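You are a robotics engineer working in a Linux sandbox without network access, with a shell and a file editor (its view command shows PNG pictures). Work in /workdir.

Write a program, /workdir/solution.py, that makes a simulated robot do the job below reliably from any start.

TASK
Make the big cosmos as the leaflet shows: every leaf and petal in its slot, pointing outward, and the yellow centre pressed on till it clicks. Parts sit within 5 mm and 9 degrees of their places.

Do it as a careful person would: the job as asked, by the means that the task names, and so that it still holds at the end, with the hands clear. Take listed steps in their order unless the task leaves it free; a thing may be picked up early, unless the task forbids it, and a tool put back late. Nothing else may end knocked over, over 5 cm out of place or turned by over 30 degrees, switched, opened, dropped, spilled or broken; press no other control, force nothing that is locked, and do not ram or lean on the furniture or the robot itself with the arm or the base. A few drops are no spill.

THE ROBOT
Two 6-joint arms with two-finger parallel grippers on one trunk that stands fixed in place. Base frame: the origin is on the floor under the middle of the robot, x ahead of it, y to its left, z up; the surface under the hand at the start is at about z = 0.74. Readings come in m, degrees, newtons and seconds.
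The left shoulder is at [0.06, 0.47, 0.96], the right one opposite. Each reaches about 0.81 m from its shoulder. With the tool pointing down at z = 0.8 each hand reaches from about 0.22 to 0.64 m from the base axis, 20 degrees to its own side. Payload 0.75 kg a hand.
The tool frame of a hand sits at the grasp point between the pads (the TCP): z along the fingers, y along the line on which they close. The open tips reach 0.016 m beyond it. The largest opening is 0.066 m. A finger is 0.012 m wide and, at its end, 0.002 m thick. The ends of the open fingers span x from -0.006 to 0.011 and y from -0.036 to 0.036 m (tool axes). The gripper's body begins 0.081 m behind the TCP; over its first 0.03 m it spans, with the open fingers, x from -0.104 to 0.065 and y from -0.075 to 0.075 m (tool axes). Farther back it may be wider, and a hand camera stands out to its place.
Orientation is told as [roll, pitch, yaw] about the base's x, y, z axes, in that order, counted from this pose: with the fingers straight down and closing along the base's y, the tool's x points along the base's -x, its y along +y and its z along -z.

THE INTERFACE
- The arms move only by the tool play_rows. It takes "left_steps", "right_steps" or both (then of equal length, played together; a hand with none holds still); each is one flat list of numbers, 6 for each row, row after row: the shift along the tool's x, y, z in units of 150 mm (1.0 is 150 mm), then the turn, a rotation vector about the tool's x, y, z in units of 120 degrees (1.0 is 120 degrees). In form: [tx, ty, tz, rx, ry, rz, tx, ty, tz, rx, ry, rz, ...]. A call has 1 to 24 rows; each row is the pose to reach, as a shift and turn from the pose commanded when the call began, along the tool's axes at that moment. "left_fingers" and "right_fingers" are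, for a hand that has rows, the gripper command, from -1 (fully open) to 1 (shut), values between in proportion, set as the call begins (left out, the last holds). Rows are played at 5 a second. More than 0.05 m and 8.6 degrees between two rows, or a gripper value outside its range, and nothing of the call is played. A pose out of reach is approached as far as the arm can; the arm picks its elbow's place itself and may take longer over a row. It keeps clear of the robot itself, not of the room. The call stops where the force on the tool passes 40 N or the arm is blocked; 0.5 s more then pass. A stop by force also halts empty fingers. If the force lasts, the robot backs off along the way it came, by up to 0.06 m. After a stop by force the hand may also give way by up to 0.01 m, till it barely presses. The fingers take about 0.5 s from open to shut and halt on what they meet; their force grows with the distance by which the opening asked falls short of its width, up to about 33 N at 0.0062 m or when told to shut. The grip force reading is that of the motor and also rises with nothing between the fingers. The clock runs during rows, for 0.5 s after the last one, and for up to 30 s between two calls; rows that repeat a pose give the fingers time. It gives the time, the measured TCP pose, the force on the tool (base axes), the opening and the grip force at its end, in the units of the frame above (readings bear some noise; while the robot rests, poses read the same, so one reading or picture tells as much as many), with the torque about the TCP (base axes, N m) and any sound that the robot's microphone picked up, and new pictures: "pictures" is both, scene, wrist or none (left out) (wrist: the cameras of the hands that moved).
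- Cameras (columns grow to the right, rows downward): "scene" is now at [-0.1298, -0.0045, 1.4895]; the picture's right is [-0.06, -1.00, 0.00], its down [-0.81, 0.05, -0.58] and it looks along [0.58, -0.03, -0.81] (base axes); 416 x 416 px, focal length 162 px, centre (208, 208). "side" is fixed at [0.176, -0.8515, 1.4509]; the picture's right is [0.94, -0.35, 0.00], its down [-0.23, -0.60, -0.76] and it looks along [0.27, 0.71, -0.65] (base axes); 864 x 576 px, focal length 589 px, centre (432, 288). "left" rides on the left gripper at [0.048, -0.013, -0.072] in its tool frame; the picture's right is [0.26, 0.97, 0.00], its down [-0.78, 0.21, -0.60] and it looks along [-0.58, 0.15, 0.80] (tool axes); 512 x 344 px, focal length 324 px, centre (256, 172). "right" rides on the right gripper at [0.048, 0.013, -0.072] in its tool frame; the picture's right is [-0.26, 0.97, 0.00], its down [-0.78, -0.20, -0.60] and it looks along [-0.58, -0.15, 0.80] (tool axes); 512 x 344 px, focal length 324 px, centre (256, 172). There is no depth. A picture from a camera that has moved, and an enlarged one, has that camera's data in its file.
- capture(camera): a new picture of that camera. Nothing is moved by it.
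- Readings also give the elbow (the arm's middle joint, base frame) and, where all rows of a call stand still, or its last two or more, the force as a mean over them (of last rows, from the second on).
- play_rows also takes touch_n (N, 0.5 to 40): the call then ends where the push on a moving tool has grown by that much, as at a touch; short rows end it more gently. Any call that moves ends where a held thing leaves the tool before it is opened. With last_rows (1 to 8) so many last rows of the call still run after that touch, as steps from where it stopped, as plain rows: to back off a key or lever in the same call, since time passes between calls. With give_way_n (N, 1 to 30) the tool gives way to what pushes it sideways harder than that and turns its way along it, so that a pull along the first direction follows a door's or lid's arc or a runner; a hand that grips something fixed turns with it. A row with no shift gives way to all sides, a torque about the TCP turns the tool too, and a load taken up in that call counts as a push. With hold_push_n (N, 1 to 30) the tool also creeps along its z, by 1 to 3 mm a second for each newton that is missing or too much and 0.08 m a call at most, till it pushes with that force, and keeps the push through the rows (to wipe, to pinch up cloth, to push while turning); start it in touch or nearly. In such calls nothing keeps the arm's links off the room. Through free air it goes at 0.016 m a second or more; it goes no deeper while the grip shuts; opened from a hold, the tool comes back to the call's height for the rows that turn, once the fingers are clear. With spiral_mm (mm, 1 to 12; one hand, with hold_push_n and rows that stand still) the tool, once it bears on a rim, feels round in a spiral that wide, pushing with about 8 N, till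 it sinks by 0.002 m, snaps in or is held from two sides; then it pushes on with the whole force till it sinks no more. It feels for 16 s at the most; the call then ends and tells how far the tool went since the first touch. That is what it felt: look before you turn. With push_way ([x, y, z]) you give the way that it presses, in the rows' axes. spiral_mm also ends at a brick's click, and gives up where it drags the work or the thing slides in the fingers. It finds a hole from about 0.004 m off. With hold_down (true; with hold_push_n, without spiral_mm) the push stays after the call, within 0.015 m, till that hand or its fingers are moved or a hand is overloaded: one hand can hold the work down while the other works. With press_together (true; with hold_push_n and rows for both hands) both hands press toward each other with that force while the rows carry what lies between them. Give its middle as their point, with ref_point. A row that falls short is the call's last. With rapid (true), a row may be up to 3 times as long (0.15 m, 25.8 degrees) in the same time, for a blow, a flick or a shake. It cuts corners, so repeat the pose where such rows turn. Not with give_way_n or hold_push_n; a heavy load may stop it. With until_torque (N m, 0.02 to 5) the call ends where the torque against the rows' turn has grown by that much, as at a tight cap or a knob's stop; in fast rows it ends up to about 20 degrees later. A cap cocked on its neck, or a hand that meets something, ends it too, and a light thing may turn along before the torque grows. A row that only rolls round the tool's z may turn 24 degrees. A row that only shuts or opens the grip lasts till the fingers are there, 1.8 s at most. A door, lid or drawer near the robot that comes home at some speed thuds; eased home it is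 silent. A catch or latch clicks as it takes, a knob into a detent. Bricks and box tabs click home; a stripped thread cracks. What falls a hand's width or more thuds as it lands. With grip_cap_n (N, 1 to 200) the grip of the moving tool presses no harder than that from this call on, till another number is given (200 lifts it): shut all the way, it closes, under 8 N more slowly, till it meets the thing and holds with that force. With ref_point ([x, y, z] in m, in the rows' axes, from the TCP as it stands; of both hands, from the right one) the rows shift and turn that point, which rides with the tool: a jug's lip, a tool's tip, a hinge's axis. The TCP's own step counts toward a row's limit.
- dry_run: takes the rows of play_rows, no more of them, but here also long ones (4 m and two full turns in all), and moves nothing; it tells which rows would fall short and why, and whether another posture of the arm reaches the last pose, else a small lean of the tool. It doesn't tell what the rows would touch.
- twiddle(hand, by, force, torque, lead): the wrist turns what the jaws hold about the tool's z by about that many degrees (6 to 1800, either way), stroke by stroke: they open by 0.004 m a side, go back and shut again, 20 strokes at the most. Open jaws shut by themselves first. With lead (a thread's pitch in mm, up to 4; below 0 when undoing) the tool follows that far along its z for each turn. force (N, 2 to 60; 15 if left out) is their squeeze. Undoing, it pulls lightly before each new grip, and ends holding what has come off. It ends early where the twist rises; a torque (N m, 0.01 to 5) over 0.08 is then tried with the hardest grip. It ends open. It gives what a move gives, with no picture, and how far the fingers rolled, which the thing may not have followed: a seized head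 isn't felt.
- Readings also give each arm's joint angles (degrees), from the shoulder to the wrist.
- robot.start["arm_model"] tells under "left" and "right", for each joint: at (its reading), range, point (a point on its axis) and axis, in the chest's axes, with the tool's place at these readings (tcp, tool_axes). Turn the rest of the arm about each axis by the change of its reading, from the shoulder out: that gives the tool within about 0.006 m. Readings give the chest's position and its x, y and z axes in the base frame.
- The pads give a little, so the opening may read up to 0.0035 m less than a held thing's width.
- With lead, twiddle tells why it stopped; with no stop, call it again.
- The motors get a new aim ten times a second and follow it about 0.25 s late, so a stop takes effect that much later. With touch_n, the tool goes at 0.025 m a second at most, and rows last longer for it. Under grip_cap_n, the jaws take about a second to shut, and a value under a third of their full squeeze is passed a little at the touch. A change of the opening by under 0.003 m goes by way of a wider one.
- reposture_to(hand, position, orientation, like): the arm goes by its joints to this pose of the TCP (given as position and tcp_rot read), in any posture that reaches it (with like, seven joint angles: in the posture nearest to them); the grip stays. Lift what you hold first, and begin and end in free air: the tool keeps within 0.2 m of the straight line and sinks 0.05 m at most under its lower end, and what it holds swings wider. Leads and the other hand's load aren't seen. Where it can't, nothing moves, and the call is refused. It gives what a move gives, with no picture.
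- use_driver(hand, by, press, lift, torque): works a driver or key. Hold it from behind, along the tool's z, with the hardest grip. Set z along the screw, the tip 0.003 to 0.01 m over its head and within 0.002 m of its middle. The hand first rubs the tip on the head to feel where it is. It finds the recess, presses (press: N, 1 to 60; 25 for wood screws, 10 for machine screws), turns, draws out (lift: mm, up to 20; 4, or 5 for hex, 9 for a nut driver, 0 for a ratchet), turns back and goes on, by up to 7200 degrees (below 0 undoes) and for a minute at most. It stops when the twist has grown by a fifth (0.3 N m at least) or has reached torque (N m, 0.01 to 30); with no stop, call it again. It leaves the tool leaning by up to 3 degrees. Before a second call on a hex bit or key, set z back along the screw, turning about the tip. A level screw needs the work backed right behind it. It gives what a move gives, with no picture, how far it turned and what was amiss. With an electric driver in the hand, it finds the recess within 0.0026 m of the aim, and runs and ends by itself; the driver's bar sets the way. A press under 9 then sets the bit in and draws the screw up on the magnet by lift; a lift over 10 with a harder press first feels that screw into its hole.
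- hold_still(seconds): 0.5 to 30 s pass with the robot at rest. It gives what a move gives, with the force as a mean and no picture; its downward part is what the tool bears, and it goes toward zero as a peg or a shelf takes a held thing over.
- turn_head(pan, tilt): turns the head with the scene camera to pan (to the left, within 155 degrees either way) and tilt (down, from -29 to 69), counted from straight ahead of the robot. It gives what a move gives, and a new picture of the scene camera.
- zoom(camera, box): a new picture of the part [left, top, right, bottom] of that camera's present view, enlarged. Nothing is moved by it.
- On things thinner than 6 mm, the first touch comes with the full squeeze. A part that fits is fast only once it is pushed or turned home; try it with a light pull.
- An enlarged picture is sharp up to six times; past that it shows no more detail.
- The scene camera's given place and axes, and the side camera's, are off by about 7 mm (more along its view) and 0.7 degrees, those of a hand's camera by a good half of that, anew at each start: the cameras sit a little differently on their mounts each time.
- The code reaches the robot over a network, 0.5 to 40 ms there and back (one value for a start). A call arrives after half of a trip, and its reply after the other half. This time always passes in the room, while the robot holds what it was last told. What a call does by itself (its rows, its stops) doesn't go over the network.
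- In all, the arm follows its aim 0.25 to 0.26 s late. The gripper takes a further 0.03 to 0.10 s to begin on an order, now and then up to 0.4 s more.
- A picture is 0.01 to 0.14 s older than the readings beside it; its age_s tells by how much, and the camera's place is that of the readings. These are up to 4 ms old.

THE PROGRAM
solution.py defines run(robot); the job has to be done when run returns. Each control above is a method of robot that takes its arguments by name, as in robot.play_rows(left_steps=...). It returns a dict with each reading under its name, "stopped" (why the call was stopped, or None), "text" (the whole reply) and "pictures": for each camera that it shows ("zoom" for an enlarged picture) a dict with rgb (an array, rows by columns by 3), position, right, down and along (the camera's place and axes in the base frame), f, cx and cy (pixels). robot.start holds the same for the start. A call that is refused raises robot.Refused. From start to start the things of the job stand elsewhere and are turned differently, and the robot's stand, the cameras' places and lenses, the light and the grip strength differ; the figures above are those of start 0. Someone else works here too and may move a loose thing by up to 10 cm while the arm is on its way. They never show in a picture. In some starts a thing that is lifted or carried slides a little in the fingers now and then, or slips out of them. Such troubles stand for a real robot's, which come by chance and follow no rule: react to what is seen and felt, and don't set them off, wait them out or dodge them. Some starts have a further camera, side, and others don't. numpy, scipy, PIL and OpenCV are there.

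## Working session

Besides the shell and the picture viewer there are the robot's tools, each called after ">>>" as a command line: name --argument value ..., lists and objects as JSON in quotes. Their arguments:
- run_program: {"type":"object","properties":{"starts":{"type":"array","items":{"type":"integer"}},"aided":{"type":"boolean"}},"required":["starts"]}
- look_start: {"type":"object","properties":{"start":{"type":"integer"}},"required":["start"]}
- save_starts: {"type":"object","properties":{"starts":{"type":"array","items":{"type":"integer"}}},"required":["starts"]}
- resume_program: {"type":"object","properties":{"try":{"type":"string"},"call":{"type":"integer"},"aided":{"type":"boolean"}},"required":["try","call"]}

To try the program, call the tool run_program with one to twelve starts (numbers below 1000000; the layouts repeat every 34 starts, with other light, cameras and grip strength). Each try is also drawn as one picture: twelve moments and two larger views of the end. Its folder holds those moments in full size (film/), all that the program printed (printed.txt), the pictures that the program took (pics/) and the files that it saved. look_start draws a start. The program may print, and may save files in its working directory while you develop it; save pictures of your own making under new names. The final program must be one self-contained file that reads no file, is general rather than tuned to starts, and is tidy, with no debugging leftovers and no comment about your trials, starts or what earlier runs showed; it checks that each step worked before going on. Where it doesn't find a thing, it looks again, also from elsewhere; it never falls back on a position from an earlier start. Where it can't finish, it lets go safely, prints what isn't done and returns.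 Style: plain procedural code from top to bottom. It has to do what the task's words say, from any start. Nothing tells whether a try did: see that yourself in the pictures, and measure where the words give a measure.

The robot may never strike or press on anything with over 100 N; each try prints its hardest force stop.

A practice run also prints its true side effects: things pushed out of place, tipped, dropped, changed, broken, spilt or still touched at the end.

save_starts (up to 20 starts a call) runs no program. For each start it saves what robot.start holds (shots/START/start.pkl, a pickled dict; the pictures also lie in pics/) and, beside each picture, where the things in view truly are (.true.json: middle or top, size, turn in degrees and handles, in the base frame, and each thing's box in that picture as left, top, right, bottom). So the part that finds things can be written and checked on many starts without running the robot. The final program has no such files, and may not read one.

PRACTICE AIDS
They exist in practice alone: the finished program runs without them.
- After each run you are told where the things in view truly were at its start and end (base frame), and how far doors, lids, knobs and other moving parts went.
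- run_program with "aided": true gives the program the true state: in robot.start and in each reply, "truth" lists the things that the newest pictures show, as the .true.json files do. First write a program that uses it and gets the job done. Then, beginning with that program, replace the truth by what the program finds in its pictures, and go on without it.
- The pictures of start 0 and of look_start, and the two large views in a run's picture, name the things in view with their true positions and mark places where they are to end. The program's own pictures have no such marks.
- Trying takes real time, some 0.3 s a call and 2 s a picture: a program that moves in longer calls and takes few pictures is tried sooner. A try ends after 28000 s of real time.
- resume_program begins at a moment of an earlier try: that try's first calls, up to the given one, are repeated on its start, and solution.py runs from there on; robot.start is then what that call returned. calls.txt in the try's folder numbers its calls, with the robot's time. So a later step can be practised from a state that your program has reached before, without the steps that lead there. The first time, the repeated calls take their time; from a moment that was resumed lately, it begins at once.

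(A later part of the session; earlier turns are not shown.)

>>> run_program --starts '[1021,1024,1026,1027,1031,1035,1036,1041,1043,1045,1048,1051]'

```text
start 1021: the program ran to its end; ended at 1335 s after 888 calls; force stops 0; side effects: none; picture: runs/039_start1021/film.png
truly, at the start (base frame, m): flower stand middle [0.445, 0.056, 0.816], turned 81.0 degrees; large petal middle [0.34, 0.436, 0.767], turned -1.0 degrees; large petal middle [0.338, 0.366, 0.767], turned -1.0 degrees; large petal middle [0.337, 0.296, 0.767], turned -1.0 degrees; large petal middle [0.335, 0.226, 0.767], turned -1.0 degrees; large petal middle [0.565, 0.51, 0.742], turned 93.0 degrees; large petal middle [0.525, 0.399, 0.742], turned -149.0 degrees; large petal middle [0.478, 0.294, 0.767], turned -1.0 degrees; large petal middle [0.483, 0.2, 0.752], turned -175.0 degrees; small petal middle [0.311, 0.135, 0.742], turned -13.0 degrees; small petal middle [0.34, -0.115, 0.752], turned 155.0 degrees; small petal middle [0.316, 0.046, 0.742], turned -56.0 degrees; small petal middle [0.608, -0.173, 0.742], turned 88.0 degrees; small petal middle [0.34, -0.373, 0.742], turned 51.0 degrees; crepe leaf middle [0.58, 0.01, 0.742], turned -94.0 degrees; crepe leaf middle [0.507, -0.411, 0.742], turned -123.0 degrees
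truly, at the end (base frame, m): flower stand middle [0.414, 0.057, 0.816], turned 128.0 degrees; large petal middle [0.425, 0.145, 0.872], turned 83.0 degrees; large petal middle [0.468, -0.012, 0.872], turned -52.0 degrees; large petal middle [0.36, 0.128, 0.872], turned 128.0 degrees; large petal middle [0.344, 0.003, 0.872], turned -142.0 degrees; large petal middle [0.403, -0.03, 0.872], turned -97.0 degrees; large petal middle [0.502, 0.046, 0.872], turned -7.0 degrees; large petal middle [0.484, 0.111, 0.872], turned 38.0 degrees; large petal middle [0.326, 0.069, 0.872], turned 173.0 degrees; small petal middle [0.465, 0.058, 0.878], turned 2.0 degrees; small petal middle [0.431, 0.01, 0.877], turned -70.0 degrees; small petal middle [0.372, 0.086, 0.877], turned 146.0 degrees; small petal middle [0.428, 0.106, 0.877], turned 74.0 degrees; small petal middle [0.374, 0.027, 0.877], turned -142.0 degrees; crepe leaf middle [0.383, 0.157, 0.781], turned 108.0 degrees; crepe leaf middle [0.502, 0.002, 0.781], turned -32.0 degrees
something is in the left hand's way

start 1024: the program ran to its end; ended at 1684 s after 1126 calls; force stops 0; side effects: none; picture: runs/039_start1024/film.png
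truly, at the start (base frame, m): flower stand middle [0.495, -0.007, 0.816], turned -48.0 degrees; large petal middle [0.325, 0.465, 0.742], turned -32.0 degrees; large petal middle [0.345, 0.312, 0.767], turned 0.0 degrees; large petal middle [0.345, 0.242, 0.767], turned 0.0 degrees; large petal middle [0.345, 0.172, 0.767], turned 0.0 degrees; large petal middle [0.517, 0.392, 0.767], turned 8.0 degrees; large petal middle [0.527, 0.323, 0.767], turned 8.0 degrees; large petal middle [0.537, 0.254, 0.767], turned 8.0 degrees; large petal middle [0.547, 0.184, 0.767], turned 8.0 degrees; small petal middle [0.351, -0.076, 0.742], turned -32.0 degrees; small petal middle [0.385, -0.436, 0.742], turned -81.0 degrees; small petal middle [0.303, 0.065, 0.742], turned 90.0 degrees; small petal middle [0.281, -0.238, 0.743], turned 72.0 degrees; small petal middle [0.301, -0.448, 0.742], turned -73.0 degrees; crepe leaf middle [0.48, -0.326, 0.744], turned -111.0 degrees; crepe leaf middle [0.514, -0.171, 0.742], turned 58.0 degrees
truly, at the end (base frame, m): flower stand middle [0.385, -0.03, 0.816], turned -47.0 degrees; large petal middle [0.321, -0.09, 0.872], turned -137.0 degrees; large petal middle [0.449, 0.031, 0.872], turned 43.0 degrees; large petal middle [0.325, 0.034, 0.872], turned 133.0 degrees; large petal middle [0.297, -0.027, 0.872], turned 178.0 degrees; large petal middle [0.474, -0.033, 0.872], turned -2.0 degrees; large petal middle [0.446, -0.095, 0.872], turned -47.0 degrees; large petal middle [0.388, 0.058, 0.872], turned 88.0 degrees; large petal middle [0.383, -0.119, 0.872], turned -92.0 degrees; small petal middle [0.376, -0.08, 0.877], turned -101.0 degrees; small petal middle [0.363, 0.015, 0.878], turned 115.0 degrees; small petal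 middle [0.429, -0.055, 0.878], turned -29.0 degrees; small petal middle [0.335, -0.036, 0.877], turned -173.0 degrees; small petal middle [0.422, 0.005, 0.878], turned 43.0 degrees; crepe leaf middle [0.427, -0.126, 0.781], turned -67.0 degrees; crepe leaf middle [0.292, 0.017, 0.781], turned 153.0 degrees
something is in the right hand's way
something is in the right hand's way
something is in the right hand's way
something is in the right hand's way
something is in the right hand's way

start 1026: the program ran to its end; ended at 1352 s after 895 calls; force stops 0; side effects: none; picture: runs/039_start1026/film.png
truly, at the start (base frame, m): flower stand middle [0.501, 0.092, 0.816], turned 144.0 degrees; large petal middle [0.335, 0.459, 0.752], turned -153.0 degrees; large petal middle [0.315, 0.141, 0.742], turned 154.0 degrees; large petal middle [0.344, 0.359, 0.767], turned 4.0 degrees; large petal middle [0.348, 0.289, 0.767], turned 4.0 degrees; large petal middle [0.551, 0.528, 0.752], turned -140.0 degrees; large petal middle [0.549, 0.399, 0.767], turned 8.0 degrees; large petal middle [0.559, 0.33, 0.767], turned 8.0 degrees; large petal middle [0.569, 0.26, 0.767], turned 8.0 degrees; small petal middle [0.326, -0.061, 0.772], turned 9.0 degrees; small petal middle [0.303, 0.04, 0.742], turned 168.0 degrees; small petal middle [0.347, -0.144, 0.752], turned 172.0 degrees; small petal middle [0.409, -0.353, 0.742], turned 99.0 degrees; small petal middle [0.559, -0.193, 0.742], turned -129.0 degrees; crepe leaf middle [0.677, -0.123, 0.742], turned -83.0 degrees; crepe leaf middle [0.312, -0.402, 0.742], turned -132.0 degrees
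truly, at the end (base frame, m): flower stand middle [0.422, 0.041, 0.816], turned 129.0 degrees; large petal middle [0.412, -0.047, 0.872], turned -96.0 degrees; large petal middle [0.51, 0.031, 0.872], turned -6.0 degrees; large petal middle [0.367, 0.11, 0.872], turned 129.0 degrees; large petal middle [0.431, 0.129, 0.872], turned 84.0 degrees; large petal middle [0.477, -0.028, 0.872], turned -51.0 degrees; large petal middle [0.334, 0.05, 0.872], turned 174.0 degrees; large petal middle [0.353, -0.015, 0.872], turned -141.0 degrees; large petal middle [0.491, 0.096, 0.872], turned 39.0 degrees; small petal middle [0.379, 0.068, 0.877], turned 147.0 degrees; small petal middle [0.382, 0.009, 0.877], turned -141.0 degrees; small petal middle [0.435, 0.089, 0.877], turned 75.0 degrees; small petal middle [0.439, -0.007, 0.877], turned -69.0 degrees; small petal middle [0.472, 0.043, 0.877], turned 3.0 degrees; crepe leaf middle [0.511, -0.014, 0.781], turned -31.0 degrees; crepe leaf middle [0.389, 0.139, 0.781], turned 109.0 degrees

start 1027: the program ran to its end; ended at 1309 s after 868 calls; force stops 0; side effects: none; picture: runs/039_start1027/film.png
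truly, at the start (base frame, m): flower stand middle [0.569, -0.1, 0.816], turned 3.0 degrees; large petal middle [0.354, 0.43, 0.745], turned -155.0 degrees; large petal middle [0.404, 0.32, 0.767], turned 0.0 degrees; large petal middle [0.404, 0.25, 0.767], turned 0.0 degrees; large petal middle [0.404, 0.18, 0.767], turned 0.0 degrees; large petal middle [0.61, 0.45, 0.742], turned 77.0 degrees; large petal middle [0.534, 0.32, 0.767], turned 0.0 degrees; large petal middle [0.435, 0.07, 0.742], turned -77.0 degrees; large petal middle [0.552, 0.186, 0.752], turned 157.0 degrees; small petal middle [0.306, -0.337, 0.742], turned 100.0 degrees; small petal middle [0.343, -0.242, 0.752], turned -13.0 degrees; small petal middle [0.407, -0.078, 0.742], turned 176.0 degrees; small petal middle [0.392, -0.3, 0.772], turned 0.0 degrees; small petal middle [0.365, -0.467, 0.742], turned -149.0 degrees; crepe leaf middle [0.625, -0.257, 0.742], turned 110.0 degrees; crepe leaf middle [0.471, -0.377, 0.752], turned 89.0 degrees
truly, at the end (base frame, m): flower stand middle [0.458, -0.039, 0.816], turned 53.0 degrees; large petal middle [0.47, -0.126, 0.872], turned -82.0 degrees; large petal middle [0.512, 0.031, 0.872], turned 53.0 degrees; large petal middle [0.545, -0.027, 0.872], turned 8.0 degrees; large petal middle [0.388, 0.016, 0.872], turned 143.0 degrees; large petal middle [0.404, -0.109, 0.872], turned -127.0 degrees; large petal middle [0.446, 0.049, 0.872], turned 98.0 degrees; large petal middle [0.37, -0.05, 0.872], turned -172.0 degrees; large petal middle [0.528, -0.092, 0.872], turned -37.0 degrees; small petal middle [0.416, -0.068, 0.877], turned -145.0 degrees; small petal middle [0.474, 0.009, 0.877], turned 71.0 degrees; small petal middle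 [0.472, -0.087, 0.877], turned -73.0 degrees; small petal middle [0.418, -0.008, 0.877], turned 143.0 degrees; small petal middle [0.509, -0.04, 0.877], turned -1.0 degrees; crepe leaf middle [0.546, 0.018, 0.781], turned 33.0 degrees; crepe leaf middle [0.427, -0.138, 0.781], turned -107.0 degrees
the large part was lost from sight

start 1031: the program ran to its end; ended at 1660 s after 1058 calls; force stops 0; side effects: none; picture: runs/039_start1031/film.png
truly, at the start (base frame, m): flower stand middle [0.558, -0.142, 0.816], turned -99.0 degrees; large petal middle [0.389, 0.212, 0.767], turned 3.0 degrees; large petal middle [0.392, 0.142, 0.767], turned 3.0 degrees; large petal middle [0.396, 0.072, 0.767], turned 3.0 degrees; large petal middle [0.35, -0.217, 0.742], turned 166.0 degrees; large petal middle [0.636, 0.138, 0.742], turned -87.0 degrees; large petal middle [0.595, 0.263, 0.742], turned 100.0 degrees; large petal middle [0.527, 0.128, 0.767], turned 1.0 degrees; large petal middle [0.528, 0.058, 0.767], turned 1.0 degrees; small petal middle [0.317, -0.32, 0.742], turned -109.0 degrees; small petal middle [0.37, -0.088, 0.742], turned 119.0 degrees; small petal middle [0.463, -0.285, 0.742], turned 65.0 degrees; small petal middle [0.697, -0.283, 0.742], turned 41.0 degrees; small petal middle [0.489, -0.629, 0.742], turned 168.0 degrees; crepe leaf middle [0.543, -0.45, 0.77], turned 15.0 degrees; crepe leaf middle [0.589, -0.27, 0.742], turned -5.0 degrees
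truly, at the end (base frame, m): flower stand middle [0.522, -0.157, 0.816], turned 109.0 degrees; large petal middle [0.606, -0.128, 0.872], turned 19.0 degrees; large petal middle [0.56, -0.078, 0.872], turned 64.0 degrees; large petal middle [0.439, -0.187, 0.872], turned -161.0 degrees; large petal middle [0.443, -0.119, 0.872], turned 154.0 degrees; large petal middle [0.552, -0.241, 0.872], turned -71.0 degrees; large petal middle [0.602, -0.196, 0.872], turned -26.0 degrees; large petal middle [0.484, -0.237, 0.872], turned -116.0 degrees; large petal middle [0.493, -0.074, 0.872], turned 109.0 degrees; small petal middle [0.475, -0.174, 0.877], turned -161.0 degrees; small petal middle [0.524, -0.208, 0.877], turned -89.0 degrees; small petal middle [0.571, -0.172, 0.877], turned -17.0 degrees; small petal middle [0.551, -0.116, 0.877], turned 55.0 degrees; small petal middle [0.492, -0.117, 0.877], turned 127.0 degrees; crepe leaf middle [0.523, -0.053, 0.781], turned 89.0 degrees; crepe leaf middle [0.588, -0.238, 0.781], turned -51.0 degrees
something is in the right hand's way
something is in the right hand's way
the right arm was stopped: stopped in row 2 (right hand): the held thing left the tool; the commanded pose is now the measured one

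start 1035: the program ran to its end; ended at 2269 s after 1321 calls; force stops 1, the hardest at 46 N; side effects: none; picture: runs/039_start1035/film.png
truly, at the start (base frame, m): flower stand middle [0.613, -0.051, 0.816], turned -111.0 degrees; large petal middle [0.457, 0.357, 0.767], turned 1.0 degrees; large petal middle [0.458, 0.287, 0.767], turned 1.0 degrees; large petal middle [0.459, 0.217, 0.767], turned 1.0 degrees; large petal middle [0.46, 0.147, 0.767], turned 1.0 degrees; large petal middle [0.67, 0.383, 0.742], turned -55.0 degrees; large petal middle [0.732, 0.257, 0.742], turned -86.0 degrees; large petal middle [0.444, 0.001, 0.742], turned -119.0 degrees; large petal middle [0.598, 0.142, 0.767], turned 0.0 degrees; small petal middle [0.461, -0.412, 0.744], turned 86.0 degrees; small petal middle [0.671, -0.53, 0.742], turned -70.0 degrees; small petal middle [0.457, -0.096, 0.742], turned 106.0 degrees; small petal middle [0.414, -0.329, 0.752], turned 14.0 degrees; small petal middle [0.519, -0.541, 0.742], turned -64.0 degrees; crepe leaf middle [0.647, -0.202, 0.742], turned 82.0 degrees; crepe leaf middle [0.596, -0.383, 0.744], turned 98.0 degrees
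truly, at the end (base frame, m): flower stand middle [0.577, -0.18, 0.816], turned 71.0 degrees; large petal middle [0.498, -0.219, 0.872], turned -154.0 degrees; large petal middle [0.606, -0.097, 0.872], turned 71.0 degrees; large petal middle [0.494, -0.152, 0.872], turned 161.0 degrees; large petal middle [0.538, -0.101, 0.872], turned 116.0 degrees; large petal middle [0.616, -0.26, 0.872], turned -64.0 degrees; large petal middle [0.549, -0.264, 0.872], turned -109.0 degrees; large petal middle [0.657, -0.142, 0.872], turned 26.0 degrees; large petal middle [0.661, -0.209, 0.872], turned -19.0 degrees; small petal middle [0.607, -0.222, 0.877], turned -55.0 degrees; small petal middle [0.578, -0.13, 0.877], turned 89.0 degrees; small petal middle [0.547, -0.221, 0.877], turned -127.0 degrees; small petal middle [0.626, -0.165, 0.877], turned 17.0 degrees; crepe leaf middle [0.643, -0.1, 0.781], turned 51.0 degrees; crepe leaf middle [0.58, -0.284, 0.781], turned -89.0 degrees; large flower centre middle [0.577, -0.18, 0.893], turned -84.0 degrees
the stand is not where it was seen
something is in the right hand's way
the right arm was stopped: stopped in row 21 (right hand): the force on the tool passed its limit at 46 N (the readings are from after the stop); the commanded pose is now the measured one

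start 1036: the program ran to its end; ended at 1385 s after 993 calls; force stops 0; side effects: none; picture: runs/039_start1036/film.png
truly, at the start (base frame, m): flower stand middle [0.612, -0.052, 0.816], turned 170.0 degrees; large petal middle [0.45, 0.401, 0.767], turned 0.0 degrees; large petal middle [0.45, 0.331, 0.767], turned 0.0 degrees; large petal middle [0.45, 0.261, 0.767], turned 0.0 degrees; large petal middle [0.45, 0.191, 0.767], turned 0.0 degrees; large petal middle [0.584, 0.39, 0.767], turned 0.0 degrees; large petal middle [0.584, 0.32, 0.767], turned 0.0 degrees; large petal middle [0.584, 0.25, 0.767], turned 0.0 degrees; large petal middle [0.641, 0.135, 0.742], turned 134.0 degrees; small petal middle [0.447, 0.011, 0.742], turned 64.0 degrees; small petal middle [0.402, -0.481, 0.742], turned -91.0 degrees; small petal middle [0.455, 0.09, 0.743], turned -109.0 degrees; small petal middle [0.704, -0.33, 0.742], turned 159.0 degrees; small petal middle [0.442, -0.342, 0.772], turned -1.0 degrees; crepe leaf middle [0.537, -0.217, 0.752], turned -60.0 degrees; crepe leaf middle [0.471, -0.491, 0.742], turned -117.0 degrees
truly, at the end (base frame, m): flower stand middle [0.496, -0.032, 0.816], turned -168.0 degrees; large petal middle [0.582, -0.014, 0.872], turned 12.0 degrees; large petal middle [0.514, -0.119, 0.872], turned -78.0 degrees; large petal middle [0.478, 0.054, 0.872], turned 102.0 degrees; large petal middle [0.422, 0.016, 0.872], turned 147.0 degrees; large petal middle [0.544, 0.042, 0.872], turned 57.0 degrees; large petal middle [0.569, -0.081, 0.872], turned -33.0 degrees; large petal middle [0.409, -0.05, 0.872], turned -168.0 degrees; large petal middle [0.447, -0.106, 0.872], turned -123.0 degrees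; small petal middle [0.452, -0.058, 0.877], turned -150.0 degrees; small petal middle [0.506, -0.082, 0.877], turned -78.0 degrees; small petal middle [0.458, 0.002, 0.877], turned 138.0 degrees; small petal middle [0.516, 0.014, 0.877], turned 66.0 degrees; small petal middle [0.546, -0.038, 0.877], turned -6.0 degrees; crepe leaf middle [0.584, 0.022, 0.781], turned 32.0 degrees; crepe leaf middle [0.393, -0.017, 0.781], turned 172.0 degrees
the fingers missed the large part

start 1041: the program ran to its end; ended at 1890 s after 1151 calls; force stops 1, the hardest at 48 N; side effects: none; picture: runs/039_start1041/film.png
truly, at the start (base frame, m): flower stand middle [0.503, -0.062, 0.816], turned 95.0 degrees; large petal middle [0.44, 0.398, 0.744], turned -81.0 degrees; large petal middle [0.417, 0.284, 0.767], turned -8.0 degrees; large petal middle [0.407, 0.214, 0.767], turned -8.0 degrees; large petal middle [0.397, 0.145, 0.767], turned -8.0 degrees; large petal middle [0.615, 0.351, 0.744], turned 173.0 degrees; large petal middle [0.608, 0.23, 0.767], turned -10.0 degrees; large petal middle [0.596, 0.161, 0.767], turned -10.0 degrees; large petal middle [0.585, 0.092, 0.767], turned -10.0 degrees; small petal middle [0.638, -0.301, 0.742], turned -141.0 degrees; small petal middle [0.365, 0.05, 0.742], turned 109.0 degrees; small petal middle [0.631, -0.485, 0.742], turned 37.0 degrees; small petal middle [0.367, -0.086, 0.742], turned -99.0 degrees; small petal middle [0.322, -0.277, 0.742], turned -112.0 degrees; crepe leaf middle [0.641, -0.006, 0.742], turned 92.0 degrees; crepe leaf middle [0.488, -0.325, 0.752], turned -22.0 degrees
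truly, at the end (base frame, m): flower stand middle [0.426, -0.058, 0.816], turned -173.0 degrees; large petal middle [0.495, -0.113, 0.872], turned -38.0 degrees; large petal middle [0.514, -0.048, 0.872], turned 7.0 degrees; large petal middle [0.48, 0.011, 0.872], turned 52.0 degrees; large petal middle [0.371, -0.128, 0.872], turned -128.0 degrees; large petal middle [0.415, 0.029, 0.872], turned 97.0 degrees; large petal middle [0.436, -0.146, 0.872], turned -83.0 degrees; large petal middle [0.356, -0.004, 0.872], turned 142.0 degrees; large petal middle [0.338, -0.069, 0.872], turned -173.0 degrees; small petal middle [0.391, -0.021, 0.877], turned 133.0 degrees; small petal middle [0.432, -0.109, 0.877], turned -83.0 degrees; small petal middle [0.476, -0.068, 0.877], turned -11.0 degrees; small petal middle [0.451, -0.014, 0.877], turned 61.0 degrees; small petal middle [0.38, -0.08, 0.877], turned -155.0 degrees; crepe leaf middle [0.324, -0.035, 0.781], turned 167.0 degrees; crepe leaf middle [0.519, -0.011, 0.781], turned 27.0 degrees
the large part is not where it was seen
the right arm was stopped: stopped in row 3 (right hand): the force on the tool passed its limit at 48 N (the readings are from after the stop); the commanded pose is now the measured one
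the left arm was stopped: stopped in row 21 (left hand): the held thing left the tool; the commanded pose is now the measured one
the large part is not where it was seen
the large part is not where it was seen
the large part is not where it was seen
the large part is not where it was seen
the small part is not where it was seen

start 1043: the program ran to its end; ended at 1634 s after 1096 calls; force stops 0; side effects: none; picture: runs/039_start1043/film.png
truly, at the start (base frame, m): flower stand middle [0.585, -0.012, 0.816], turned 6.0 degrees; large petal middle [0.41, 0.411, 0.752], turned -70.0 degrees; large petal middle [0.448, 0.313, 0.767], turned 6.0 degrees; large petal middle [0.419, 0.002, 0.742], turned 88.0 degrees; large petal middle [0.441, 0.179, 0.752], turned 150.0 degrees; large petal middle [0.614, 0.464, 0.742], turned 167.0 degrees; large petal middle [0.667, 0.297, 0.752], turned 146.0 degrees; large petal middle [0.606, 0.217, 0.767], turned -17.0 degrees; large petal middle [0.585, 0.15, 0.767], turned -17.0 degrees; small petal middle [0.672, -0.169, 0.742], turned -42.0 degrees; small petal middle [0.394, -0.213, 0.752], turned -49.0 degrees; small petal middle [0.43, -0.103, 0.752], turned -94.0 degrees; small petal middle [0.396, -0.322, 0.752], turned 32.0 degrees; small petal middle [0.484, -0.433, 0.742], turned 149.0 degrees; crepe leaf middle [0.567, -0.178, 0.742], turned 46.0 degrees; crepe leaf middle [0.509, -0.337, 0.752], turned 89.0 degrees
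truly, at the end (base frame, m): flower stand middle [0.511, -0.047, 0.816], turned -58.0 degrees; large petal middle [0.463, 0.027, 0.872], turned 122.0 degrees; large petal middle [0.585, 0.0, 0.872], turned 32.0 degrees; large petal middle [0.529, 0.039, 0.872], turned 77.0 degrees; large petal middle [0.491, -0.134, 0.872], turned -103.0 degrees; large petal middle [0.436, -0.095, 0.872], turned -148.0 degrees; large petal middle [0.424, -0.028, 0.872], turned 167.0 degrees; large petal middle [0.558, -0.122, 0.872], turned -58.0 degrees; large petal middle [0.597, -0.066, 0.872], turned -13.0 degrees; small petal middle [0.46, -0.045, 0.878], turned 176.0 degrees; small petal middle [0.553, -0.02, 0.877], turned 32.0 degrees; small petal middle [0.549, -0.08, 0.877], turned -39.0 degrees; small petal middle [0.492, -0.094, 0.877], turned -111.0 degrees; small petal middle [0.498, 0.002, 0.877], turned 104.0 degrees; crepe leaf middle [0.533, -0.149, 0.781], turned -78.0 degrees; crepe leaf middle [0.428, 0.016, 0.781], turned 143.0 degrees
the right arm was stopped: stopped in row 24 (right hand): the held thing left the tool; the commanded pose is now the measured one

start 1045: the program ran to its end; ended at 1842 s after 1246 calls; force stops 0; side effects: none; picture: runs/039_start1045/film.png
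truly, at the start (base frame, m): flower stand middle [0.497, 0.016, 0.816], turned -176.0 degrees; large petal middle [0.337, 0.451, 0.743], turned -21.0 degrees; large petal middle [0.347, 0.045, 0.742], turned -122.0 degrees; large petal middle [0.354, 0.299, 0.752], turned 141.0 degrees; large petal middle [0.306, 0.159, 0.752], turned 6.0 degrees; large petal middle [0.516, 0.444, 0.752], turned -112.0 degrees; large petal middle [0.562, 0.351, 0.767], turned 19.0 degrees; large petal middle [0.585, 0.285, 0.767], turned 19.0 degrees; large petal middle [0.608, 0.219, 0.767], turned 19.0 degrees; small petal middle [0.435, -0.13, 0.742], turned -39.0 degrees; small petal middle [0.342, -0.2, 0.772], turned 0.0 degrees; small petal middle [0.416, -0.431, 0.742], turned 153.0 degrees; small petal middle [0.521, -0.201, 0.742], turned 155.0 degrees; small petal middle [0.27, -0.323, 0.742], turned -118.0 degrees; crepe leaf middle [0.614, -0.362, 0.742], turned -64.0 degrees; crepe leaf middle [0.3, -0.42, 0.742], turned -177.0 degrees
truly, at the end (base frame, m): flower stand middle [0.445, -0.06, 0.816], turned 174.0 degrees; large petal middle [0.435, -0.148, 0.872], turned -96.0 degrees; large petal middle [0.39, 0.009, 0.872], turned 129.0 degrees; large petal middle [0.5, -0.129, 0.872], turned -51.0 degrees; large petal middle [0.357, -0.05, 0.872], turned 174.0 degrees; large petal middle [0.455, 0.028, 0.872], turned 84.0 degrees; large petal middle [0.514, -0.005, 0.872], turned 39.0 degrees; large petal middle [0.533, -0.069, 0.872], turned -6.0 degrees; large petal middle [0.376, -0.115, 0.872], turned -141.0 degrees; small petal middle [0.395, -0.07, 0.877], turned -168.0 degrees; small petal middle [0.439, -0.11, 0.877], turned -96.0 degrees; small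 petal middle [0.479, -0.023, 0.877], turned 48.0 degrees; small petal middle [0.42, -0.015, 0.877], turned 120.0 degrees; small petal middle [0.491, -0.08, 0.877], turned -24.0 degrees; crepe leaf middle [0.352, -0.013, 0.781], turned 154.0 degrees; crepe leaf middle [0.546, -0.036, 0.781], turned 14.0 degrees
the stand is not where it was seen
the fingers missed the leaf part
something is in the left hand's way
the large part is not in the hand as it should be

start 1048: the program ran to its end; ended at 1380 s after 912 calls; force stops 0; side effects: none; picture: runs/039_start1048/film.png
truly, at the start (base frame, m): flower stand middle [0.463, 0.0, 0.816], turned -90.0 degrees; large petal middle [0.355, 0.406, 0.752], turned 172.0 degrees; large petal middle [0.354, 0.32, 0.767], turned 0.0 degrees; large petal middle [0.354, 0.25, 0.767], turned 0.0 degrees; large petal middle [0.317, 0.079, 0.742], turned -76.0 degrees; large petal middle [0.608, 0.362, 0.742], turned 157.0 degrees; large petal middle [0.484, 0.32, 0.767], turned 0.0 degrees; large petal middle [0.484, 0.25, 0.767], turned 0.0 degrees; large petal middle [0.601, 0.125, 0.742], turned 84.0 degrees; small petal middle [0.433, -0.142, 0.742], turned -42.0 degrees; small petal middle [0.563, -0.274, 0.742], turned -98.0 degrees; small petal middle [0.328, -0.239, 0.772], turned -5.0 degrees; small petal middle [0.422, -0.481, 0.742], turned -11.0 degrees; small petal middle [0.319, -0.338, 0.772], turned -5.0 degrees; crepe leaf middle [0.637, -0.179, 0.742], turned -21.0 degrees; crepe leaf middle [0.604, -0.39, 0.742], turned -62.0 degrees
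truly, at the end (base frame, m): flower stand middle [0.368, -0.022, 0.816], turned -175.0 degrees; large petal middle [0.436, -0.08, 0.872], turned -40.0 degrees; large petal middle [0.301, 0.035, 0.872], turned 140.0 degrees; large petal middle [0.375, -0.111, 0.872], turned -85.0 degrees; large petal middle [0.426, 0.045, 0.872], turned 50.0 degrees; large petal middle [0.361, 0.066, 0.872], turned 95.0 degrees; large petal middle [0.31, -0.09, 0.872], turned -130.0 degrees; large petal middle [0.28, -0.029, 0.872], turned -175.0 degrees; large petal middle [0.456, -0.016, 0.872], turned 5.0 degrees; small petal middle [0.372, -0.073, 0.877], turned -85.0 degrees; small petal middle [0.395, 0.021, 0.877], turned 59.0 degrees; small petal middle [0.321, -0.042, 0.877], turned -157.0 degrees; small petal middle [0.335, 0.016, 0.877], turned 131.0 degrees; small petal middle [0.417, -0.034, 0.877], turned -13.0 degrees; crepe leaf middle [0.463, 0.021, 0.781], turned 25.0 degrees; crepe leaf middle [0.268, 0.005, 0.781], turned 165.0 degrees
the small part was lost from sight

start 1051: the program ran to its end; ended at 1581 s after 1028 calls; force stops 0; side effects: none; picture: runs/039_start1051/film.png
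truly, at the start (base frame, m): flower stand middle [0.529, -0.025, 0.816], turned 89.0 degrees; large petal middle [0.391, 0.283, 0.767], turned 1.0 degrees; large petal middle [0.392, 0.213, 0.767], turned 1.0 degrees; large petal middle [0.394, 0.143, 0.767], turned 1.0 degrees; large petal middle [0.317, 0.042, 0.752], turned 60.0 degrees; large petal middle [0.563, 0.418, 0.742], turned -175.0 degrees; large petal middle [0.641, 0.212, 0.742], turned 76.0 degrees; large petal middle [0.534, 0.2, 0.767], turned 0.0 degrees; large petal middle [0.534, 0.13, 0.767], turned 0.0 degrees; small petal middle [0.496, -0.162, 0.742], turned -22.0 degrees; small petal middle [0.383, -0.055, 0.742], turned 163.0 degrees; small petal middle [0.646, -0.293, 0.742], turned 87.0 degrees; small petal middle [0.319, -0.505, 0.742], turned -64.0 degrees; small petal middle [0.348, -0.354, 0.752], turned 20.0 degrees; crepe leaf middle [0.592, -0.155, 0.742], turned 128.0 degrees; crepe leaf middle [0.513, -0.404, 0.752], turned -164.0 degrees
truly, at the end (base frame, m): flower stand middle [0.494, 0.009, 0.816], turned -19.0 degrees; large petal middle [0.533, -0.07, 0.872], turned -64.0 degrees; large petal middle [0.573, 0.048, 0.872], turned 26.0 degrees; large petal middle [0.455, 0.088, 0.872], turned 116.0 degrees; large petal middle [0.41, 0.037, 0.872], turned 161.0 degrees; large petal middle [0.466, -0.075, 0.872], turned -109.0 degrees; large petal middle [0.578, -0.019, 0.872], turned -19.0 degrees; large petal middle [0.522, 0.092, 0.872], turned 71.0 degrees; large petal middle [0.415, -0.031, 0.872], turned -154.0 degrees; small petal middle [0.511, 0.057, 0.877], turned 71.0 degrees; small petal middle [0.453, 0.039, 0.877], turned 143.0 degrees; small petal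 middle [0.508, -0.04, 0.878], turned -73.0 degrees; small petal middle [0.453, -0.021, 0.877], turned -145.0 degrees; small petal middle [0.544, 0.008, 0.877], turned -1.0 degrees; crepe leaf middle [0.39, 0.007, 0.781], turned -179.0 degrees; large flower centre middle [0.494, 0.009, 0.893], turned -151.0 degrees
something is in the right hand's way
the centre part was lost from sight
```

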